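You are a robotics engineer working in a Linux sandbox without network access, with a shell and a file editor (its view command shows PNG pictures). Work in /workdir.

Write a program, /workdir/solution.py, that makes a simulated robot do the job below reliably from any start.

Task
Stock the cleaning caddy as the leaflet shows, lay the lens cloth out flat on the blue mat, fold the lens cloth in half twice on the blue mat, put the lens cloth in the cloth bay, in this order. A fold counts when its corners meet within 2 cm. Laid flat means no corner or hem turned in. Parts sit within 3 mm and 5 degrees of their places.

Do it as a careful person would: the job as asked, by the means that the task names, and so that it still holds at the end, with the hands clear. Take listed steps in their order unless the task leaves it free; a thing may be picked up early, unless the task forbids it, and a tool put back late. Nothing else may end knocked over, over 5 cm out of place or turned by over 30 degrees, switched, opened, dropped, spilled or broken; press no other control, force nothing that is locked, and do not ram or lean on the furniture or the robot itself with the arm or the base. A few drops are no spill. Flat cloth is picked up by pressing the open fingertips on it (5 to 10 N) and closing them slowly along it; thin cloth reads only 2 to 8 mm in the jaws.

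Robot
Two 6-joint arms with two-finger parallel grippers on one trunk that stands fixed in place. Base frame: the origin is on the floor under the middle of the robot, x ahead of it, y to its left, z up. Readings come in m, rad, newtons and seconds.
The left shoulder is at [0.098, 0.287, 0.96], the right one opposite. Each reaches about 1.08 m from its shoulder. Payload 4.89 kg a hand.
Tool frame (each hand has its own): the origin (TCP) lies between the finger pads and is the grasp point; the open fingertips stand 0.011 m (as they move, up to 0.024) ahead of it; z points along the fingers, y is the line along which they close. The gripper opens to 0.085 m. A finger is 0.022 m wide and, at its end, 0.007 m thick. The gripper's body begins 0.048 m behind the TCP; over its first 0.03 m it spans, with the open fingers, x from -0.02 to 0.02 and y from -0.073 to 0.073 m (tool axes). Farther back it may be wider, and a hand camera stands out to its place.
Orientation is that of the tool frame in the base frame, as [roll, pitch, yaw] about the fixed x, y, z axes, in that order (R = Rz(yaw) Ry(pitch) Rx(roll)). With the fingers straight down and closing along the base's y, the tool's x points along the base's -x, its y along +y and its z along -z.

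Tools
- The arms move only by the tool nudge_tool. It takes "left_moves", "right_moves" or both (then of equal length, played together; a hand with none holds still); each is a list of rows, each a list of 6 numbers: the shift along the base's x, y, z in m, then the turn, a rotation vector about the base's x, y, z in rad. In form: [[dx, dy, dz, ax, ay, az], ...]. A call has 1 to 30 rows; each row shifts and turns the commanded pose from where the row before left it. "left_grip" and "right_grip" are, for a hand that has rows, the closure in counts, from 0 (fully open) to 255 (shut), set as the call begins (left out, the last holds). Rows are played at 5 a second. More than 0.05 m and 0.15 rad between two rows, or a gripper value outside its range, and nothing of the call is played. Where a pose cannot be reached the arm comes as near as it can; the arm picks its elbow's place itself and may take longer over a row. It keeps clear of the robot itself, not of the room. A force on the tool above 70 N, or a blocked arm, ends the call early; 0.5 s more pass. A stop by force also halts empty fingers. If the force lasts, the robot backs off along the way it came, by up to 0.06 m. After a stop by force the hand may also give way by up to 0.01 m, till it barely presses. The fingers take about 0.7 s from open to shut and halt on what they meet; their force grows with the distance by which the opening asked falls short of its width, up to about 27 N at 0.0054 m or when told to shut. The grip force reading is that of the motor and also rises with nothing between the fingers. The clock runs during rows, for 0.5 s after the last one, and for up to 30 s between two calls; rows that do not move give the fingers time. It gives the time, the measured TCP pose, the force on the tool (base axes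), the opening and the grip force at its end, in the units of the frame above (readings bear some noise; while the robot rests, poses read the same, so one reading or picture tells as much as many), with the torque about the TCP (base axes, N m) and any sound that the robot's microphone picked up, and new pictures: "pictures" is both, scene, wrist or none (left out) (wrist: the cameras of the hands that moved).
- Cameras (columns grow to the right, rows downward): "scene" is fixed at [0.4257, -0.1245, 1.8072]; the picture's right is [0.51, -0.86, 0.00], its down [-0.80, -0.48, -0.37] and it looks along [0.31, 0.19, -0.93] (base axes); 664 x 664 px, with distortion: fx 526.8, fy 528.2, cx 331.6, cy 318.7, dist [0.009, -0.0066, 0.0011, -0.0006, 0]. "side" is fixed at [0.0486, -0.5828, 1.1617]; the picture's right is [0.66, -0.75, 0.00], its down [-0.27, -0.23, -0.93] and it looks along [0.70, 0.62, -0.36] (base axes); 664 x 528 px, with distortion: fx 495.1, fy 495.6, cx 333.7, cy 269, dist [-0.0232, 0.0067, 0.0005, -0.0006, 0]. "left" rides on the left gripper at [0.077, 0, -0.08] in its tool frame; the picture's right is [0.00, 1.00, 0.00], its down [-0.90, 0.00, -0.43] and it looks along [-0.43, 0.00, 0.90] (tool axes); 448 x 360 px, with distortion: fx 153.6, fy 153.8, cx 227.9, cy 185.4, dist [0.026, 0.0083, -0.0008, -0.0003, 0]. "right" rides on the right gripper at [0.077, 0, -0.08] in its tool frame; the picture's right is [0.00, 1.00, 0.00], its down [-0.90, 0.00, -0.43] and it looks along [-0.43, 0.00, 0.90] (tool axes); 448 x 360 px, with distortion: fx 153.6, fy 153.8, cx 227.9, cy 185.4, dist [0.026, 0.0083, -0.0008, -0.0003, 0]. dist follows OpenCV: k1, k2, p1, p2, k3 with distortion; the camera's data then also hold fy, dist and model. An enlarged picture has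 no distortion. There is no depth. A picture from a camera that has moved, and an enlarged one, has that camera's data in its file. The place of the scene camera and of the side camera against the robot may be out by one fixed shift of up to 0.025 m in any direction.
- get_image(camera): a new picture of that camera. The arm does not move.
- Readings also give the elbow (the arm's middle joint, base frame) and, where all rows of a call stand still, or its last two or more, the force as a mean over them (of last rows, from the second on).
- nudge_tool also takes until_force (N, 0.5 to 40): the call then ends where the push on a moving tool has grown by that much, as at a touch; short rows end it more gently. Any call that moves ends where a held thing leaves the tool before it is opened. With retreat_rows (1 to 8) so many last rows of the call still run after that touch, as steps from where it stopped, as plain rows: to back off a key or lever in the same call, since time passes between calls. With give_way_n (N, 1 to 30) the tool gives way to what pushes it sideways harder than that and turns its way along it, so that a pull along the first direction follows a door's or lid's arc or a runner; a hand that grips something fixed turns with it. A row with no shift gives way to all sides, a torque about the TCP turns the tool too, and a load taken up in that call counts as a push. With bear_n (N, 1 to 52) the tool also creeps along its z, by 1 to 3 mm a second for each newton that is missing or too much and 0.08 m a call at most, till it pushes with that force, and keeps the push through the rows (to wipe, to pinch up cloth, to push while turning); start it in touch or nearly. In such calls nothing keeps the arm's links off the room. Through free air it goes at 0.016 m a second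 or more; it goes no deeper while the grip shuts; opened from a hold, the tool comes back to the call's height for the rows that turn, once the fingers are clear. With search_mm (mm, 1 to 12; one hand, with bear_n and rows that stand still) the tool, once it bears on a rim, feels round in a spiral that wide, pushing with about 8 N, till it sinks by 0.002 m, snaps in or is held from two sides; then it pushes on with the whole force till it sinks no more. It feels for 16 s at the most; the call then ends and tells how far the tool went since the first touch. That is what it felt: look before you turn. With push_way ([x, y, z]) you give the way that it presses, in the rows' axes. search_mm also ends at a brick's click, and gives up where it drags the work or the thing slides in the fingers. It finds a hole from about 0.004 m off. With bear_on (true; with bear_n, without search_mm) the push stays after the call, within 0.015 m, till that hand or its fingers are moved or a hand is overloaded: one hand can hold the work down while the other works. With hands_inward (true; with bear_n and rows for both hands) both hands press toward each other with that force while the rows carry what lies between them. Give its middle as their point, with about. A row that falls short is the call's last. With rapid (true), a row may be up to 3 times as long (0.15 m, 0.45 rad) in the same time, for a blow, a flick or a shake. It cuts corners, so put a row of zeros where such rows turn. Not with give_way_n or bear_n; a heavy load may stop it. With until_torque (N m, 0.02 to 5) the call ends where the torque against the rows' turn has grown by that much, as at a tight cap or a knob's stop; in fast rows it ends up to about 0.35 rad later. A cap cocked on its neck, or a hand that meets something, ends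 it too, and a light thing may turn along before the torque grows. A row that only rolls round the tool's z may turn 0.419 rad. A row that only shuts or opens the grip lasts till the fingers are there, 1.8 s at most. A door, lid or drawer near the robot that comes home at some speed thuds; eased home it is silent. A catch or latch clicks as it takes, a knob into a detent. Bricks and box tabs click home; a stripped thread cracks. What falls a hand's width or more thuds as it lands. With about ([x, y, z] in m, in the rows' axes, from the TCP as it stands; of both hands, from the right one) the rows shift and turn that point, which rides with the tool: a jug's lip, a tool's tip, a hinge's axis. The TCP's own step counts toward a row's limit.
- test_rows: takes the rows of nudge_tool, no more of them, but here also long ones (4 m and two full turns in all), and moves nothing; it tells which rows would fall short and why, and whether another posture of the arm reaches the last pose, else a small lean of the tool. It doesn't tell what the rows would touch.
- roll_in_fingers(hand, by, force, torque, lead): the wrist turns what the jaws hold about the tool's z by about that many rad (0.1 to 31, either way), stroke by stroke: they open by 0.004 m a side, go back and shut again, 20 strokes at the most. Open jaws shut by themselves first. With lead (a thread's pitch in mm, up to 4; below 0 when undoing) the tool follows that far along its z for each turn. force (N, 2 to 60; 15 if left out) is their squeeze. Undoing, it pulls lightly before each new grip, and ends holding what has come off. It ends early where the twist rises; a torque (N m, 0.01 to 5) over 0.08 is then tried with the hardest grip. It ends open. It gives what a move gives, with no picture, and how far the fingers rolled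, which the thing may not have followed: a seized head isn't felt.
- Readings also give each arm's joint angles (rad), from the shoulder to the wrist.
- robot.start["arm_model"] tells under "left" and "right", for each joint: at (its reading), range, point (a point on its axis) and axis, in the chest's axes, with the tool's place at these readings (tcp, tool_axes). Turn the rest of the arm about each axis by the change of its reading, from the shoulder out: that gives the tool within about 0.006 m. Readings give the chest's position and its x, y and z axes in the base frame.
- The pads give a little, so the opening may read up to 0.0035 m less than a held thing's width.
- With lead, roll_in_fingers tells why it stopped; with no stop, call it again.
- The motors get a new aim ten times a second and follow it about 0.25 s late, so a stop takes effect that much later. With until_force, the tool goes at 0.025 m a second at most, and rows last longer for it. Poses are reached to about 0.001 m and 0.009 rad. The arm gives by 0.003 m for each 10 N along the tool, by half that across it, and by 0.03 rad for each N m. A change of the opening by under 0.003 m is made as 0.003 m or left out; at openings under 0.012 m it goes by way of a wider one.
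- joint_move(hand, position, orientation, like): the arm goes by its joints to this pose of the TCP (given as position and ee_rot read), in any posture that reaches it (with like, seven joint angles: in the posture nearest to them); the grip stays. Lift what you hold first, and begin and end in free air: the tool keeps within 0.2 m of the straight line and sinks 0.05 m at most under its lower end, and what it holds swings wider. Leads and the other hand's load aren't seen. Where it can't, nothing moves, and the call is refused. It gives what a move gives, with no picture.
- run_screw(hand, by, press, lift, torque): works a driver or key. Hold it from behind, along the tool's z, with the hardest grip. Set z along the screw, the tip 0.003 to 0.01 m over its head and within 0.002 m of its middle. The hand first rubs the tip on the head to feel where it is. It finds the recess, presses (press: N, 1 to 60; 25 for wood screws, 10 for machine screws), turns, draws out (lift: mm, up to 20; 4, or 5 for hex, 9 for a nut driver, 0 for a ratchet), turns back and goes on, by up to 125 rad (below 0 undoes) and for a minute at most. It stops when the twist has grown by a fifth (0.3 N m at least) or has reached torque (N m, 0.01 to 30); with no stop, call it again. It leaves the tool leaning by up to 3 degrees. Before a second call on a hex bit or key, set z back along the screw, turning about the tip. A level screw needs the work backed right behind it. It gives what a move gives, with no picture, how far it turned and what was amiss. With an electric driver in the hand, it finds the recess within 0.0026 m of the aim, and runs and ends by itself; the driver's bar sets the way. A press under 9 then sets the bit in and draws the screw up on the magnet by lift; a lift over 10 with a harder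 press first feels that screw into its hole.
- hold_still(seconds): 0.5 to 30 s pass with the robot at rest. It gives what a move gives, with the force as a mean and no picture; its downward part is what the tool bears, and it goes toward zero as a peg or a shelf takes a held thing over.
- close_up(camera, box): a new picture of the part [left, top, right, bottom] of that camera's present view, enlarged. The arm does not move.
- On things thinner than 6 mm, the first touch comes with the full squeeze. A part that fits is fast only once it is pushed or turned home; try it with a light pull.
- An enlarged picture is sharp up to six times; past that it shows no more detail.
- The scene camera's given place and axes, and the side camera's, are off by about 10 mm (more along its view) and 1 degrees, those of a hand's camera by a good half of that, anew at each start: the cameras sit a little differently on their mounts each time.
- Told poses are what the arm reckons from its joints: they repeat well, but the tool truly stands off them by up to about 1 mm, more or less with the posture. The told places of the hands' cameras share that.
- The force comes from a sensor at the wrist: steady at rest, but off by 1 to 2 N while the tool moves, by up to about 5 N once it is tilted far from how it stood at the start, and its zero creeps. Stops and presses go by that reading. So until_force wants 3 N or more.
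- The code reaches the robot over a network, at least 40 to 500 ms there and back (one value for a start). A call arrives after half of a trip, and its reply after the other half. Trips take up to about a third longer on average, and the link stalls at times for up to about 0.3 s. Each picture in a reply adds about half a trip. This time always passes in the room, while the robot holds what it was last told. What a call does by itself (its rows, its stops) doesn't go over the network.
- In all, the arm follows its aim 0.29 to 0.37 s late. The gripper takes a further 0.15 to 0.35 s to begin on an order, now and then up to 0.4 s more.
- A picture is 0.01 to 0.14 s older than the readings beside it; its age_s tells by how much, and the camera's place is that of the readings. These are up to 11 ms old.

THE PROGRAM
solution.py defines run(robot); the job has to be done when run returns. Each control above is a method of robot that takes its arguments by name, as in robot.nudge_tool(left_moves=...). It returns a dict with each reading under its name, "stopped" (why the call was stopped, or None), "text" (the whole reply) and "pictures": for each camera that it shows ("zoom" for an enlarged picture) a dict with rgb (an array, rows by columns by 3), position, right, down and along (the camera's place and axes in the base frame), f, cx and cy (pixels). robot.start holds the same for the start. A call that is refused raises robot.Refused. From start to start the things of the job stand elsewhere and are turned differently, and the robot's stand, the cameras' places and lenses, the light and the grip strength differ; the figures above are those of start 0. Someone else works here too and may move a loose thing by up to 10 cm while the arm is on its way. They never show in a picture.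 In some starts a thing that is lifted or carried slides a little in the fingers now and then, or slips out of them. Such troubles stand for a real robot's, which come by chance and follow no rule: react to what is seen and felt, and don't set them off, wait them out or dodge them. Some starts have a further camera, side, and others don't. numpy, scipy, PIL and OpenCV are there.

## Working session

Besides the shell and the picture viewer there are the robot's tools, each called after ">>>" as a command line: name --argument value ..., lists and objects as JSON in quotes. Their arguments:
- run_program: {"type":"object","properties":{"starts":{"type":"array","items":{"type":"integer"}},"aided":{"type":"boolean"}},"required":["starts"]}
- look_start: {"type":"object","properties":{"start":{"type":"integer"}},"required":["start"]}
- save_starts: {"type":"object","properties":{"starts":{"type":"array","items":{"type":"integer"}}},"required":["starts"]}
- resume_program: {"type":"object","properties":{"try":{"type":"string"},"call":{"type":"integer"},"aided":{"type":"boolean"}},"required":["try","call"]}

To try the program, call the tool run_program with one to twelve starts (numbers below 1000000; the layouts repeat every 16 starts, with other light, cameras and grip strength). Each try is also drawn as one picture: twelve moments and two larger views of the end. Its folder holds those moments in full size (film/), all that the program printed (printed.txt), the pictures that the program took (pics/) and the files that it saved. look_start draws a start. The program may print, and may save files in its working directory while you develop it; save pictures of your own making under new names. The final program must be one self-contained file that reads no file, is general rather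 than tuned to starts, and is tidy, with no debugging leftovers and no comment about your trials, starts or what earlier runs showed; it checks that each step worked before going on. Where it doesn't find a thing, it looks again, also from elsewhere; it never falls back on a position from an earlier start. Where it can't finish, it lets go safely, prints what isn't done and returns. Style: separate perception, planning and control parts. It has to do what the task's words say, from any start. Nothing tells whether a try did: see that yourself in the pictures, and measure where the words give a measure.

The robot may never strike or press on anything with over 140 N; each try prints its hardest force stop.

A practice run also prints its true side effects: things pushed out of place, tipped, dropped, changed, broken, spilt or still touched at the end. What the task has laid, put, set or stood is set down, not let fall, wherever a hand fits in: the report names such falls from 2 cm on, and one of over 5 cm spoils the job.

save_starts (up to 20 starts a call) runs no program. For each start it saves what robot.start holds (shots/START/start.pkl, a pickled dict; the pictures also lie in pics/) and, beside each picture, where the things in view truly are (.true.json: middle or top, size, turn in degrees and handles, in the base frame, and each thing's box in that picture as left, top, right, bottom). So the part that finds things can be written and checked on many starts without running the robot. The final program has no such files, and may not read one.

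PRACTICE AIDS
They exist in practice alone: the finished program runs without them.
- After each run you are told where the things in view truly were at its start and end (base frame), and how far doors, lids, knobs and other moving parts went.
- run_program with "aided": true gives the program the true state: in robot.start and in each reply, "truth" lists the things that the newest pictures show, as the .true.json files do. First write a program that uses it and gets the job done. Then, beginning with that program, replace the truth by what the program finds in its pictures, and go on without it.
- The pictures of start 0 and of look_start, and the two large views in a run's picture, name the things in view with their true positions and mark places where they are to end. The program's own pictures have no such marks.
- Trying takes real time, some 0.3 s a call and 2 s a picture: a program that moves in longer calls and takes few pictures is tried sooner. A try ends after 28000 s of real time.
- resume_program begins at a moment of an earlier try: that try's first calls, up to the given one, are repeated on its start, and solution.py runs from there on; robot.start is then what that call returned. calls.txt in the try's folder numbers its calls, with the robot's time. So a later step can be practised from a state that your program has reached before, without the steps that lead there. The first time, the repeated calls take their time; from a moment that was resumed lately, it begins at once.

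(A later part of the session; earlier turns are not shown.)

View /workdir/v/a.png

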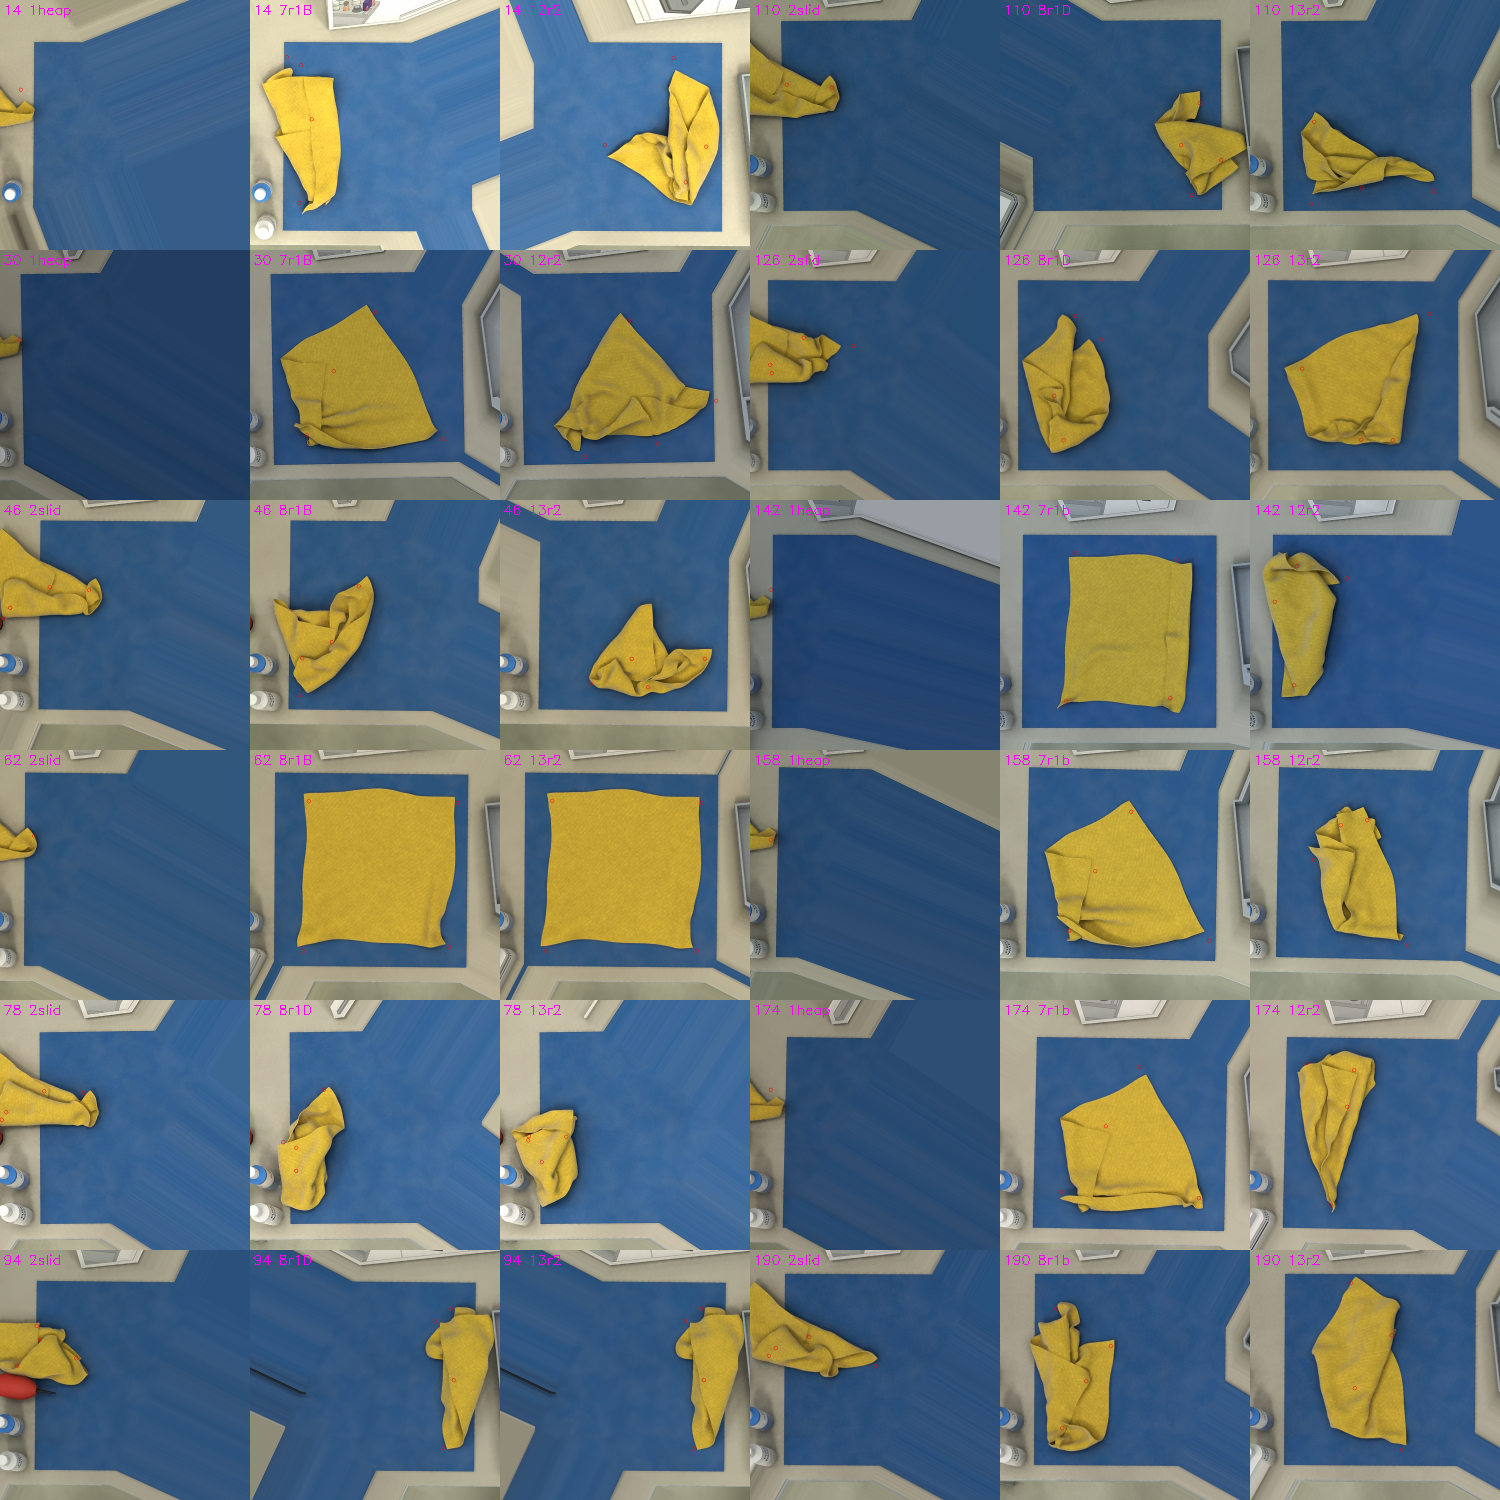

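```bash
cd /workdir && ls && ls src dev && wc -l src/*.py && cat build.sh
```

```text
build.sh
dev
lib.py
m.py
mt.py
pics
runs
shots
solution.py
src
start0
v
dev:
base.py
cb.py
dbg.py
e1.py
e10.py
e11.py
e12.py
e13.py
e14.py
e15.py
e16.py
e17.py
e18.py
e19.py
e2.py
e20.py
e3.py
e4.py
e5.py
e6.py
e7.py
e8.py
e9.py
show1.py
t1.py
t10.py
t11.py
t12.py
t13.py
t14.py
t15.py
t16.py
t2.py
t3.py
t4.py
t5.py
t6.py
t7.py
t8.py
t9.py
views.py

src:
a_head.py
b_things.py
c_geom.py
d_view.py
e_mat.py
f_parts.py
g_caddy.py
h_cloth.py
m_arm.py
n_stock.py
o_cloth.py
s_control.py
t_stock.py
   15 src/a_head.py
   70 src/b_things.py
   68 src/c_geom.py
  207 src/d_view.py
   61 src/e_mat.py
  249 src/f_parts.py
   68 src/g_caddy.py
  101 src/h_cloth.py
  116 src/m_arm.py
  239 src/n_stock.py
   56 src/o_cloth.py
  105 src/s_control.py
  360 src/t_stock.py
 1715 total
#!/bin/bash
# build.sh [extra dev files]: concatenates src and the extras
cd /workdir; cat src/*.py > lib.py; cat lib.py "$@" > solution.py
```

```bash
cd /workdir && cat src/a_head.py src/b_things.py src/c_geom.py src/d_view.py src/h_cloth.py src/o_cloth.py
```

```text
"""Stock the cleaning caddy, lay the lens cloth flat, fold it twice and put it in the cloth bay.

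The file has five parts: the things of the job, geometry, perception, planning, and control with the job's steps.
"""
from dataclasses import dataclass, field, replace
from functools import cache, cached_property, partial
from itertools import product

import cv2
import numpy as np
from scipy.ndimage import maximum_filter1d, uniform_filter1d
from scipy.optimize import least_squares
from scipy.sparse import csgraph, csr_matrix
from scipy.spatial.transform import Rotation

# ---------------------------------------------------------------- the robot and the things of the job

HANDS = ("left", "right")
SIDE = {"left": 1, "right": -1}
UPPER_ARM, FOREARM = 0.425, 0.392
STROKE = 0.085          # the widest opening of the jaws
FINGER = 0.022          # a finger's width
TIP = 0.023             # the shut fingertips, ahead of the TCP
PAD_END = 0.0095        # the end of an open pad's face, ahead of the TCP
MOUNT_ERROR = {"scene": [0.015, 0.015, 0.02] + [0.015] * 3,
               "left": [0.005] * 3 + [0.008] * 3,
               "right": [0.005] * 3 + [0.008] * 3}

BENCH_HEIGHT = 0.74     # a first guess; the height that counts is measured
MAT = 0.38
MAT_THICKNESS = 0.002
LEAFLET = [(x, y, 0.3) for x in (0.235, 0.4) for y in (-0.3, 0.3)]    # its room behind the mat
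CLOTH = 0.30
CLOTH_THICKNESS = 0.0025

CADDY = (0.20, 0.33)    # its own y runs from the cloth bay to the wells
CADDY_HEIGHT = 0.030
BAY = (0.192, 0.1895)
BAY_MIDDLE = -0.0663
BAY_FLOOR = 0.004
WELL_DEPTH = 0.025


@dataclass(frozen=True)
class Kind:
    """A part for the caddy. Its shape is a stack of convex pieces, each a colour and rings of (height, radius)."""
    name: str
    well: tuple             # its place in the caddy's frame, as the leaflet shows it
    pieces: tuple
    grip_height: float      # of the fingertips over its foot
    grip_width: float
    length: float = 0.0     # of a box, along its own y; the radii are then half its thickness

    @property
    def height(self):
        return self.pieces[-1][1][-1][0]

    @property
    def radius(self):
        return max(radius for _, rings in self.pieces for _, radius in rings)


def bottle(colour):
    return ((colour, ((0, 0.018), (0.029, 0.018))), ("white", ((0.029, 0.018), (0.060, 0.018))),
            (colour, ((0.060, 0.018), (0.064, 0.018), (0.075, 0.010))), ("white", ((0.075, 0.010), (0.091, 0.0097))))


KINDS = (   # in the leaflet's order
    Kind("air blower", (0.064, 0.131), (
        ("red", ((0.006, 0.018), (0.015, 0.022), (0.028, 0.024), (0.048, 0.024), (0.060, 0.0225), (0.074, 0.0155),
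                 (0.0835, 0.006))), ("black", ((0.0835, 0.004), (0.122, 0.0015)))), 0.086, 0.007),
    Kind("rinse bottle", (0.0, 0.133), bottle("white"), 0.036, 0.036),
    Kind("lens cleaner bottle", (-0.066, 0.133), bottle("blue"), 0.036, 0.036),
    Kind("loupe", (0.028, 0.071), (
        ("black", ((0, 0.021), (0.030, 0.021), (0.038, 0.016))), ("black", ((0.038, 0.016), (0.0545, 0.0158))),
        ("glass", ((0.0545, 0.0115), (0.055, 0.0115)))), 0.036, 0.032),
    Kind("lens brush", (-0.024, 0.071), (
        ("orange", ((0, 0.012), (0.051, 0.012), (0.060, 0.009))), ("metal", ((0.060, 0.009), (0.070, 0.009))),
        ("grey", ((0.070, 0.009), (0.088, 0.012), (0.094, 0.0105)))), 0.034, 0.024),
    Kind("swab tube", (-0.072, 0.071), (
        ("green", ((0, 0.015), (0.030, 0.015))), ("white", ((0.030, 0.015), (0.062, 0.015))),
        ("green", ((0.062, 0.015), (0.070, 0.015))), ("white", ((0.070, 0.0155), (0.084, 0.0153)))), 0.046, 0.031),
    Kind("lens tissue pack", (0.0783, 0.0645), (("purple", ((0, 0.011), (0.072, 0.011))),), 0.040, 0.022, 0.056),
)


# ---------------------------------------------------------------- geometry

UP = np.array([0.0, 0.0, 1.0])


def turn(vector):
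    return Rotation.from_rotvec(np.asarray(vector, float)).as_matrix()


def about_z(angle):
    c, s = np.cos(angle), np.sin(angle)
    return np.array([[c, -s, 0.0], [s, c, 0.0], [0.0, 0.0, 1.0]])


def heading(angle):
    return np.array([np.cos(angle), np.sin(angle), 0.0])


def bearing(vector):
    return np.arctan2(vector[1], vector[0])


def wrap(angle, half=np.pi):
    return (angle + half) % (2 * half) - half


def norm(vector):
    return np.linalg.norm(vector, axis=-1)


def unit(vector):
    vector = np.asarray(vector, float)
    return vector / np.maximum(norm(vector), 1e-12)[..., None]


def at(point, z):
    """The point's x and y at height z."""
    return np.array([point[0], point[1], z])


def placed(points, pose, z=0.0):
    """Points of a thing's own frame in the base frame; pose is (x, y, yaw)."""
    return np.asarray(points, float) @ about_z(pose[2]).T + [pose[0], pose[1], z]


def local(points, pose, z=0.0):
    return (np.asarray(points, float) - [pose[0], pose[1], z]) @ about_z(pose[2])


def circle(x, y, radius, z, count):
    angles = np.arange(count) * 2 * np.pi / count
    return np.column_stack([x + radius * np.cos(angles), y + radius * np.sin(angles), np.full(count, z)])


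def rectangle(x, y, size, z):
    return np.array([[x + i * size[0] / 2, y + j * size[1] / 2, z] for i, j in ((-1, -1), (1, -1), (1, 1), (-1, 1))])


def along_outline(corners, step):
    """Points spread along a closed polygon, and its direction at each."""
    points, directions = [], []
    for a, b in zip(corners, np.roll(corners, -1, axis=0)):
        count = max(1, int(round(norm(b - a) / step)))
        points.append(a + np.outer((np.arange(count) + 0.5) / count, b - a))
        directions.append(np.tile(unit(b - a), (count, 1)))
    return np.vstack(points), np.vstack(directions)


# ---------------------------------------------------------------- perception: pictures and edges

BENCH_COLOUR = np.array([168.0, 164.0, 145.0])
COLOURS = {     # ranges of brightness, redness and blueness against the bench, and the softness of their ends
    "red": ((-1.6, 0.2), (0.75, 2.0), (-0.3, 0.2), 0.3),
    "orange": ((-1.2, 0.2), (0.38, 0.8), (-1.2, -0.35), 0.2),
    "yellow": ((-1.2, 0.3), (0.0, 0.3), (-1.6, -0.45), 0.2),
    "green": ((-1.3, 0.1), (-1.0, -0.22), (-0.7, -0.12), 0.18),
    "blue": ((-1.2, 0.2), (-1.0, -0.22), (0.3, 0.9), 0.25),
    "glass": ((-0.8, 0.5), (-0.4, 0.0), (0.15, 0.45), 0.12),
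    "purple": ((-1.2, 0.2), (0.12, 0.45), (0.4, 1.0), 0.25),
    "white": ((0.06, 0.9), (-0.08, 0.05), (0.06, 0.16), 0.2),
    "metal": ((-1.0, 0.5), (-0.15, 0.15), (-0.15, 0.15), 0.2),
    "grey": ((-1.4, -0.45), (-0.08, 0.1), (-0.02, 0.16), 0.2),
    "black": ((-4.0, -1.1), (-0.2, 0.2), (-0.15, 0.25), 0.4),
}


@dataclass
class HandState:
    position: np.ndarray
    axes: np.ndarray
    opening: float


class View:
    """A picture with its camera. `mount` (shift and turn in the camera's axes) corrects the told pose."""

    def __init__(self, picture, mount, hand=None):
        self.rgb = np.asarray(picture["rgb"], np.float32)
        self.size = np.array(self.rgb.shape[1::-1])
        self.told_place = np.array(picture["position"], float)
        self.told_axes = np.column_stack([picture[key] for key in ("right", "down", "along")])
        self.focal = np.array([picture["f"], picture.get("fy", picture["f"])])
        self.centre = np.array([picture["cx"], picture["cy"]]) - 0.5
        self.dist = np.array(picture.get("dist", np.zeros(5)), float)
        self.mount, self.hand = mount, hand
        self.likeness, self.detail, self.steepness = map(cache, (self.likeness, self.detail, self.steepness))

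    @property
    def place(self):
        return self.told_place + self.told_axes @ self.mount[:3]

    @property
    def axes(self):
        return self.told_axes @ turn(self.mount[3:])

    def distort(self, xy):
        k1, k2, p1, p2, k3 = self.dist
        x, y = xy[..., 0], xy[..., 1]
        r2 = x * x + y * y
        gain = 1 + r2 * (k1 + r2 * (k2 + r2 * k3))
        return np.stack([x * gain + 2 * p1 * x * y + p2 * (r2 + 2 * x * x),
                         y * gain + p1 * (r2 + 2 * y * y) + 2 * p2 * x * y], axis=-1)

    def pixel(self, points):
        seen = (np.asarray(points, float) - self.place) @ self.axes
        xy = seen[..., :2] / np.maximum(seen[..., 2:], 1e-3)
        return (self.distort(xy) if self.dist.any() else xy) * self.focal + self.centre

    def on_plane(self, pixels, z):
        wanted = (np.asarray(pixels, float) - self.centre) / self.focal
        xy = wanted.copy()
        for _ in range(8 if self.dist.any() else 0):
            xy += 0.8 * (wanted - self.distort(xy))
        rays = np.concatenate([xy, np.ones_like(xy[..., :1])], axis=-1) @ self.axes.T
        return self.place + rays * ((z - self.place[2]) / rays[..., 2])[..., None]

    def scale(self, point):
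        """Pixels per metre at the point."""
        return self.focal[0] / ((np.asarray(point) - self.place) @ self.axes[:, 2])

    def shows(self, pixels, margin=2):
        return np.all((pixels > margin) & (pixels < self.size - 1 - margin), axis=-1)

    @cached_property
    def shades(self):
        """Brightness, redness and blueness against the bench, whose colour is the middle one of the pale pixels."""
        pixels = self.rgb[::4, ::4].reshape(-1, 3)
        red, blue = tint(pixels)
        pale = pixels[(abs(red) < 0.22) & (blue > -0.35) & (blue < 0.06) & (pixels.mean(axis=1) > 70)]
        bench = np.median(pale, axis=0) if len(pale) > len(pixels) / 10 else BENCH_COLOUR
        logs = np.log((cv2.GaussianBlur(self.rgb, (0, 0), 0.7) + 8) / (bench + 8)).astype(np.float32)
        return logs.mean(axis=-1), logs[..., 0] - logs[..., 1], logs[..., 2] - logs[..., 1]

    def likeness(self, colour):
        """From 0 to 1, how much each pixel has a named colour."""
        *ranges, softness = COLOURS[colour]
        outside = sum(np.maximum(np.maximum(low - shade, shade - high), 0) for shade, (low, high) in zip(self.shades, ranges))
        return np.clip(1 - outside / softness, 0, 1)

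    def detail(self, fine, coarse):
        """The picture's pattern between two sizes, in pixels, free of the light's strength."""
        logs = np.log(self.rgb + 20)
        return cv2.GaussianBlur(logs, (0, 0), fine) - cv2.GaussianBlur(logs, (0, 0), coarse)

    def steepness(self, blur):
        """From 0 to 1, how much each pixel lies on a step of colour."""
        slopes = np.gradient(cv2.GaussianBlur(np.log(self.rgb + 20), (0, 0), blur), axis=(0, 1))
        return np.tanh(np.sqrt(sum(slope ** 2 for slope in slopes).mean(axis=-1)) * blur / 0.1).astype(np.float32)

    def sample(self, pixels, image=None):
        image = self.rgb if image is None else image
        flat = np.clip(pixels, -10, 5000).astype(np.float32).reshape(-1, 2)
        count = len(flat)
        grid = np.resize(flat, (count // 1024 + 1, 1024, 2))
        values = cv2.remap(image, grid[..., 0], grid[..., 1], cv2.INTER_LINEAR, borderMode=cv2.BORDER_REPLICATE)
        return values.reshape((-1,) + image.shape[2:])[:count].reshape(pixels.shape[:-1] + image.shape[2:])

    def box(self, point, radius):
        """The part of the picture round a point, as close_up wants it."""
        half = np.minimum(radius * self.scale(point) * self.size / self.size.min(), self.size / 2)
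        half = np.maximum(half, self.size / 12)
        middle = np.clip(self.pixel(point), half, self.size - half)
        return [int(round(value)) for value in (*(middle - half), *(middle + half))]


class Edges:
    """The steps of colour that a view shows across a model's outline, within `reach` pixels of it.

    `sense` weighs red, green and blue so that the outline's inner side counts more; without it any step counts.
    """
    STEP = 0.5

    def __init__(self, view, points, directions, reach, sense=None):
        pixels = view.pixel(points)
        tangents = unit(view.pixel(points + 1e-4 * directions) - pixels)
        normals = np.column_stack([-tangents[:, 1], tangents[:, 0]])
        self.view, self.pixels, self.normals = view, pixels, normals
        count = int(np.ceil(reach / self.STEP))
        self.offsets = np.arange(-count, count + 1) * self.STEP
        wide = np.arange(-count - 2, count + 3) * self.STEP
        line = pixels[:, None] + normals[:, None] * wide[:, None]
        colours = sum(view.sample(line + side * tangents[:, None]) for side in (-1, 0, 1)) / 3
        steps = colours[:, :-4] - colours[:, 4:]
        contrast = norm(steps) / np.sqrt(3) if sense is None else np.maximum(steps @ np.array(sense, float), 0)
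        self.strength = contrast / (colours.mean(axis=(1, 2))[:, None] + 20) * view.shows(line[:, 2:-2])

    def best(self, least=0.04):
        """The pixel of each point's strongest step, and whether it is a clear one."""
        near = self.strength * (1 - 0.3 * (self.offsets / self.offsets[-1]) ** 2)
        peak = np.clip(near.argmax(axis=1), 1, len(self.offsets) - 2)
        a, b, c = (self.strength[np.arange(len(peak)), peak + k] for k in (-1, 0, 1))
        clear = (b > least) & (b >= a) & (b >= c) & (np.minimum(a, c) > 0)
        offset = self.offsets[peak] + self.STEP * np.where(clear, (a - c) / (2 * (a - 2 * b + c) - 1e-9), 0)
        return self.pixels + self.normals * offset[:, None], clear

    def misses(self, points, found):
        """How far, in pixels, the points lie off the steps that were found."""
        return np.sum((self.view.pixel(points) - found) * self.normals, axis=1)

    def support(self, shifts, slack):
        """For each row of shifts along the normals, the share of the outline within `slack` pixels of a step."""
        steps = cv2.dilate(np.tanh(self.strength / 0.15).astype(np.float32), np.ones((1, 2 * int(slack) + 1)))
        index = np.clip(np.rint((shifts - self.offsets[0]) / self.STEP).astype(int), 0, len(self.offsets) - 1)
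        return steps[np.arange(len(steps)), index].sum(axis=-1) / max(self.view.shows(self.pixels).sum(), len(steps) / 4)


def align(view, points, directions, middle, motions, reaches, sense=None):
    """How far to move an outline so that it lies on the picture's edges, and the share of it that then does.

    `motions` are rows of a shift and a turn about `middle`; each is searched within its reach.
    """
    motions, reaches = np.array(motions, float), np.array(reaches, float)

    def moved(amounts):
        twist = amounts @ motions
        return middle + twist[:3] + (points - middle) @ turn(twist[3:]).T

    def look(amounts, pixels):
        edges = Edges(view, moved(amounts), directions, pixels, sense)
        rates = [edges.misses(moved(amounts + 1e-4 * one), edges.pixels) / 1e-4 for one in np.eye(len(motions))]
        return edges, np.array(rates)

    amounts = np.zeros(len(motions))
    spans = np.percentile(abs(look(amounts, 1)[1]), 90, axis=1) * reaches
    edges, rates = look(amounts, norm(spans) + 3)
    counts = np.clip(np.rint(spans), 0, 12 if len(motions) < 3 else 6).astype(int)
    grid = np.stack(np.meshgrid(*(np.linspace(-r, r, 2 * n + 1) if n else [0.0] for r, n in zip(reaches, counts))), -1)
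    grid = grid.reshape(-1, len(motions))
    coarse = max(1.0, (spans / np.maximum(counts, 1)).max())
    amounts = grid[edges.support(grid @ rates, coarse).argmax()]
    for pixels in (1.5 * coarse + 1, coarse + 1, 2.0):
        edges, rates = look(amounts, pixels)
        found, clear = edges.best()
        misses, change = edges.misses(moved(amounts), found), np.zeros(len(motions))
        for _ in range(4):
            weights = clear / (1 + ((misses + change @ rates) / (pixels / 4)) ** 2)
            change = np.linalg.solve(rates * weights @ rates.T + np.diag(1 / reaches ** 2), -(rates * weights) @ misses)
        amounts = amounts + change
    edges, _ = look(amounts, 2.0)
    return amounts @ motions, edges.support(np.zeros((1, len(points))), 2.0)[0]


def tint(rgb):
    """How far red and blue stand above green, as logarithms."""
    logs = np.log(rgb + 8)
    return logs[..., 0] - logs[..., 1], logs[..., 2] - logs[..., 1]


def blobs(mask, least):
    """The outlines of the mask's patches of at least so many pixels, largest first."""
    outlines = cv2.findContours(mask.astype(np.uint8), cv2.RETR_EXTERNAL, cv2.CHAIN_APPROX_NONE)[0]
    outlines = sorted((o for o in outlines if cv2.contourArea(o) >= least), key=cv2.contourArea, reverse=True)
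    return [outline[:, 0].astype(float) for outline in outlines]

# ---------------------------------------------------------------- perception: the cloth

class Plan:
    """A view laid out on a level plane, a millimetre a cell; rows run along x and columns along y."""
    CELL = 0.001

    def __init__(self, view, middle, radius):
        steps = np.arange(-radius, radius, self.CELL)
        self.origin = middle - [radius, radius, 0]
        pixels = view.pixel(middle + np.stack(np.meshgrid(steps, steps, [0], indexing="ij"), axis=-1)[:, :, 0])
        self.rgb = view.sample(pixels) * view.shows(pixels)[..., None]

    def points(self, cells):
        return self.origin + self.CELL * np.column_stack([cells, np.zeros(len(cells))])


def yellow(rgb):
    red, green, blue = np.moveaxis(cv2.GaussianBlur(rgb, (0, 0), 1.0), -1, 0)
    return ((np.minimum(red, green) - blue) / (red + green + blue + 20) > 0.15) & (green > 0.68 * red)


def evenly(outline, step):
    """A closed outline, smoothed, counter-clockwise and with its points one step apart."""
    outline = uniform_filter1d(outline, 3, axis=0, mode="wrap")
    if np.cross(outline, np.roll(outline, -1, axis=0))[:, 2].sum() < 0:
        outline = outline[::-1]
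    closed = np.vstack([outline, outline[:1]])
    lengths = np.r_[0, np.cumsum(norm(np.diff(closed, axis=0)))]
    return np.column_stack([np.interp(np.arange(0, lengths[-1], step), lengths, c) for c in closed.T])


class Cloth:
    """The cloth as it shows from above: its outline, and the lines of shade that folds draw on it."""
    STEP = 0.002

    def __init__(self, plan, cells):
        self.outline = evenly(plan.points(cells), self.STEP)
        mask = cv2.fillPoly(np.zeros(plan.rgb.shape[:2], np.uint8), [cells[:, ::-1].astype(np.int32)], 1)
        self.middle = plan.points(np.argwhere(mask)).mean(axis=0)
        self.spread = mask.sum() * plan.CELL ** 2 / CLOTH ** 2
        inner = cv2.erode(mask, np.ones((5, 5), np.uint8)).astype(np.float32)
        light = np.log(plan.rgb[..., :2].mean(axis=-1) + 10).astype(np.float32) * inner
        fine, coarse = (cv2.GaussianBlur(light, (0, 0), size) / (cv2.GaussianBlur(inner, (0, 0), size) + 1e-6) for size in (2, 12))
        self.shade = (coarse - fine) * inner
        self.folds = plan.points(np.argwhere(self.shade > 0.07))

    def bends(self, length):
        """How far the outline turns at each point, over a length to either side; above 0 at a corner, below at a notch."""
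        count = round(length / self.STEP)
        before, after = self.outline - np.roll(self.outline, count, axis=0), np.roll(self.outline, -count, axis=0) - self.outline
        return wrap(bearing(after.T) - bearing(before.T))

    def inward(self, index, length=0.02):
        """The direction that halves the outline's angle at a point."""
        count = round(length / self.STEP)
        return np.cross(UP, unit(self.outline[(index + count) % len(self.outline)] - self.outline[index - count]))

    @cached_property
    def tips(self):
        """The outline's sharp places, as indices."""
        bends = self.bends(0.012)
        return np.flatnonzero((bends > 0.9) & (bends == maximum_filter1d(bends, 11, mode="wrap")))

    def notch(self, index):
        """How sharply the outline bends inward near a tip, as it does where one layer's corner lies on another."""
        return -np.take(self.bends(0.01), index + np.arange(-16, 17), mode="wrap").min()

    @cached_property
    def corners(self):
        """The four points of the outline that span the most, as indices in the outline's order."""
        hull = np.sort(cv2.convexHull(self.outline[:, :2].astype(np.float32), returnPoints=False)[:, 0])
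        points = self.outline[hull]
        ways = points[None] - points[:, None]
        areas = np.cross(ways[:, :, None], ways[:, None])[..., 2]
        a, b = np.unravel_index(np.ptp(areas, axis=2).argmax(), ways.shape[:2])
        return np.sort(hull[[a, b, areas[a, b].argmin(), areas[a, b].argmax()]])

    @cached_property
    def sides(self):
        """The outline from each of the four corners to the next."""
        ends = [*self.corners, self.corners[0] + len(self.outline)]
        return [np.take(self.outline, range(a, b + 1), axis=0, mode="wrap") for a, b in zip(ends, ends[1:])]

    def edge(self, point, direction):
        """Where the way from a point along a direction last leaves the cloth."""
        offsets = self.outline - point
        aside = abs(offsets @ np.cross(UP, direction))
        return point + direction * (offsets @ direction)[aside <= max(self.STEP, aside.min())].max()


def find_cloth(view, z):
    """The largest yellow patch that a view shows, taken to lie at a height, or None."""
    patches = blobs(yellow(view.rgb), 150)
    if not patches:
        return None
    points = view.on_plane(patches[0], z)
    plan = Plan(view, (points.min(axis=0) + points.max(axis=0)) / 2, min(0.3, np.ptp(points, axis=0).max() / 2 + 0.02))
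    patches = blobs(yellow(plan.rgb), 1500)
    return Cloth(plan, patches[0][:, ::-1]) if patches else None


# ---------------------------------------------------------------- planning: two hands on the cloth

@dataclass
class Span:
    """The line between the two hands' fingertips. Their jaws close across it, and their cameras look in along it."""
    middle: np.ndarray
    angle: float        # of the way from the right hand to the left
    width: float
    tilt: float = 0.0   # of both hands, toward `ahead`

    @classmethod
    def between(cls, left, right):
        return cls((left + right) / 2, np.pi / 2 + wrap(bearing(left - right) - np.pi / 2), norm(left - right))

    @property
    def ahead(self):
        return heading(self.angle - np.pi / 2)

    def outward(self, hand):
        return SIDE[hand] * heading(self.angle)

    def tip(self, hand):
        return self.middle + self.outward(hand) * self.width / 2

    def shifted(self, shift):
        return replace(self, middle=self.middle + shift)

    def toward(self, other, share):
        return Span(*(a + share * (b - a) for a, b in zip(vars(self).values(), vars(other).values())))

    def poses(self, level=False, twists=None):
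        """Both hands' poses, leant apart as far as keeps the arms clear of each other."""
        twists = twists or {"left": -np.pi, "right": 0.0}
        for spread in np.arange(0, 0.61, 0.04):
            poses = {hand: tips_at(hand, self.tip(hand), self.angle + twists[hand],
                                   leaning(self.outward(hand), spread) + leaning(self.ahead, self.tilt), level) for hand in HANDS}
            if arms_apart(poses) > 0.005:
                break
        return poses


def spans_along(stops, step=0.03):
    """Spans at small steps from each stop to the next."""
    return [a.toward(b, share) for a, b in zip(stops, stops[1:])
            for share in np.linspace(0, 1, int(max(norm(b.middle - a.middle) / step, abs(b.angle - a.angle) / 0.12)) + 2)[1:]]


def on_fingertips(pose):
    """The pose raised so far that the fingertips' lower edge, not their middle, is at its place."""
    return pose.raised(abs(pose.axes[2, :2]) @ [FINGER / 2, 0.007])


def workable(poses):
    return all(in_reach(hand, pose) for hand, pose in poses.items()) and arms_apart(poses) > -0.005
```

```bash
cd /workdir && cat src/m_arm.py src/s_control.py
```

```text
# ---------------------------------------------------------------- planning: poses and reach

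FINGERS_DOWN = np.diag([-1.0, 1.0, -1.0])


@dataclass
class Pose:
    """A hand's pose: fingers down, turned by yaw (0: closing along y, camera toward the robot), then leant."""
    position: np.ndarray
    yaw: float
    lean: np.ndarray = field(default_factory=lambda: np.zeros(3))

    @property
    def axes(self):
        return turn(self.lean) @ about_z(self.yaw) @ FINGERS_DOWN

    @property
    def tip(self):
        return self.position + TIP * self.axes[:, 2]

    def shifted(self, shift):
        return Pose(self.position + shift, self.yaw, self.lean)

    def raised(self, height):
        return self.shifted(UP * height)

    def toward(self, other, share):
        return Pose(self.position + share * (other.position - self.position),
                    self.yaw + share * (other.yaw - self.yaw), self.lean + share * (other.lean - self.lean))


def leaning(direction, angle):
    """The lean that tips the hand's body toward a direction."""
    return np.cross(UP, unit(direction)) * angle


def arm_root(hand):
    return np.array([0.06, 0.42 * SIDE[hand], 0.96])


def arm_bearing(hand, point):
    """The direction of the arm's plane when its wrist stands over the point."""
    way = (np.asarray(point)[:2] - arm_root(hand)[:2])
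    return bearing(way) + SIDE[hand] * np.arcsin(min(1.0, 0.134 / norm(way)))


def usable_yaw(hand, point, yaw):
    """The same turn of the hand, counted from the middle of the wrist's range."""
    middle = arm_bearing(hand, point)
    return middle + wrap(yaw - middle)


def wrist_joints(hand, pose):
    """The forearm's end, the two wrist joints after it, and the direction of the arm's plane."""
    fingers = pose.axes[:, 2]
    second = pose.position - 0.242 * fingers
    plane = heading(arm_bearing(hand, second))
    across = np.cross(UP, plane)
    first = second - 0.1 * unit(np.cross(fingers, across))
    return first + 0.134 * SIDE[hand] * across, first, second, plane


def stretch(hand, pose):
    """How far the arm is stretched in a pose: 1 with a straight elbow."""
    return norm(wrist_joints(hand, pose)[0] - arm_root(hand)) / (UPPER_ARM + FOREARM)


def arm_balls(hand, pose):
    """Middles and radii of balls that fill the arm from the elbow to the fingers."""
    end, first, second, plane = wrist_joints(hand, pose)
    way = end - arm_root(hand)
    length = norm(way)
    along = min(UPPER_ARM, (UPPER_ARM ** 2 - FOREARM ** 2 + length ** 2) / (2 * length))
    elbow = arm_root(hand) + unit(way) * along + np.cross(unit(way), np.cross(UP, plane)) * np.sqrt(UPPER_ARM ** 2 - along ** 2)
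    x, y, z = pose.axes.T
    links = ((elbow, end, 0.05), (end, first + 0.1 * (first - end), 0.05), (first, second + 0.2 * (second - first), 0.05),
             (second, pose.position - 0.1 * z, 0.045), (pose.position - 0.07 * z - 0.05 * y, pose.position - 0.07 * z + 0.05 * y, 0.025),
             (pose.position - 0.08 * z, pose.position - 0.08 * z + 0.08 * x, 0.03))
    return np.vstack([np.linspace(a, b, 6) for a, b, _ in links]), np.repeat([radius for _, _, radius in links], 6)


def arms_apart(poses):
    """The gap between the two arms in these poses."""
    (left, left_radii), (right, right_radii) = (arm_balls(hand, poses[hand]) for hand in HANDS)
    return (norm(left[:, None] - right) - left_radii[:, None] - right_radii).min()


def in_reach(hand, pose):
    return stretch(hand, pose) < 0.975 and abs(pose.yaw - arm_bearing(hand, pose.position)) < 3.0


def tips_at(hand, tip, yaw, lean=(0.0, 0.0, 0.0), level=False):
    """The pose with the shut fingertips at a point, leant back only as far as the arm's reach demands.

    With `level` the added lean keeps both fingertips at one height.
    """
    back = arm_bearing(hand, tip)
    if level:
        back += wrap(yaw - back, np.pi / 2)
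    for angle in np.arange(0, 1.45, 0.02):
        pose = Pose(np.asarray(tip, float), yaw, np.asarray(lean, float) + leaning(-heading(back), angle))
        pose = pose.shifted(-TIP * pose.axes[:, 2])
        if stretch(hand, pose) < 0.975:
            break
    return pose


def tip_setback(opening):
    """How far the fingertips stand behind their shut place at this opening."""
    return 0.011 * (opening / STROKE) ** 2.7


def parked(hand):
    return Pose(np.array([0.42, 0.5 * SIDE[hand], 1.05]), 0.0)


# ---------------------------------------------------------------- control: hands and cameras

class Trouble(Exception):
    """A step that did not work and cannot be put right."""


class Body:
    """The robot's hands and cameras, with their newest readings."""

    def __init__(self, robot):
        self.robot = robot
        self.readings = dict(robot.start)
        self.mounts = {camera: np.zeros(6) for camera in MOUNT_ERROR}
        self.first_views = {camera: self.view(camera) for camera in self.mounts}

    def note(self, reply):
        self.readings.update({key: value for key, value in reply.items() if key.startswith(HANDS)})
        return reply

    def state(self, hand):
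        axes = Rotation.from_euler("xyz", self.readings[hand + "_ee_rot"]).as_matrix()
        return HandState(np.array(self.readings[hand + "_position"], float), axes, self.opening(hand))

    def pose(self, hand):
        state = self.state(hand)
        across = np.cross(-UP, state.axes[:, 2])
        lean = unit(across) * np.arctan2(norm(across), -state.axes[2, 2])
        yaw = bearing(-(turn(-lean) @ state.axes)[:, 0])
        return Pose(state.position, usable_yaw(hand, state.position, yaw), lean)

    def tip(self, hand):
        return self.pose(hand).tip

    def opening(self, hand):
        return self.readings[hand + "_opening"]

    def force(self, hand):
        return np.array(self.readings[hand + "_force"], float)

    def view(self, camera, point=None, radius=None):
        """A new picture; with a point, an enlarged one of what lies within the radius round it."""
        hand = self.state(camera) if camera in HANDS else None
        if point is None:
            picture = self.robot.get_image(camera=camera)["pictures"][camera]
        else:
            first = self.first_views[camera]
            if hand:
                point = first.hand.position + first.hand.axes @ hand.axes.T @ (point - hand.position)
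            picture = self.robot.close_up(camera=camera, box=first.box(point, radius))["pictures"]["zoom"]
        return View(picture, self.mounts[camera], hand)

    def play(self, rows, openings=None, **options):
        """Play rows for one hand or both; gives the reason if they were stopped."""
        grips = {hand + "_grip": int(np.clip(round(255 * (1 - opening / STROKE)), 0, 255))
                 for hand, opening in (openings or {}).items()}
        for first in range(0, max(map(len, rows.values())), 30):
            moves = {hand + "_moves": np.asarray(part[first:first + 30], float).tolist() for hand, part in rows.items()}
            reply = self.note(self.robot.nudge_tool(**moves, **grips, **options))
            if reply["stopped"]:
                return reply["stopped"]
        return None

    def rows_for(self, ways, step, spin):
        """Rows that take each hand through its list of poses, the hands in time with each other."""
        rows = {hand: [] for hand in ways}
        now = {hand: self.pose(hand) for hand in ways}
        for poses in zip(*ways.values()):
            goal = dict(zip(ways, poses))
            count = int(max(max(norm(goal[h].position - now[h].position) / step,
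                                np.hypot(goal[h].yaw - now[h].yaw, norm(goal[h].lean - now[h].lean)) / spin)
                            for h in ways)) + 1
            for hand in ways:
                between = [now[hand].toward(goal[hand], k / count) for k in range(count + 1)]
                rows[hand] += [np.r_[b.position - a.position, Rotation.from_matrix(b.axes @ a.axes.T).as_rotvec()]
                               for a, b in zip(between, between[1:])]
            now = goal
        return rows

    def move(self, ways, openings=None, step=0.045, spin=0.14, rest=0, **options):
        """Take the hands through their poses; gives the reason if they did not get there."""
        rows = self.rows_for(ways, step, spin)
        stopped = self.play({hand: part + [np.zeros(6)] * rest for hand, part in rows.items()}, openings, **options)
        if not stopped and any(norm(self.pose(hand).position - ways[hand][-1].position) > 0.015 for hand in ways):
            return "the arm fell short"
        return stopped

    def shift(self, shifts, count, openings=None, **options):
        rows = {hand: [np.r_[np.asarray(shift, float) / count, 0, 0, 0]] * count for hand, shift in shifts.items()}
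        return self.play(rows, openings, **options)

    def stay(self, hands, count=1, openings=None, **options):
        return self.shift({hand: np.zeros(3) for hand in hands}, count, openings, **options)

    def jaws(self, openings):
        return self.stay(openings, 1, openings)

    def park(self, hands=HANDS):
        """Up, and back to where the arms hide nothing from the scene camera."""
        ways = {}
        for hand in hands:
            now = self.pose(hand)
            ways[hand] = [tips_at(hand, at(now.tip, max(now.tip[2], 0.93)), now.yaw, now.lean), parked(hand)]
        return self.move(ways)
```

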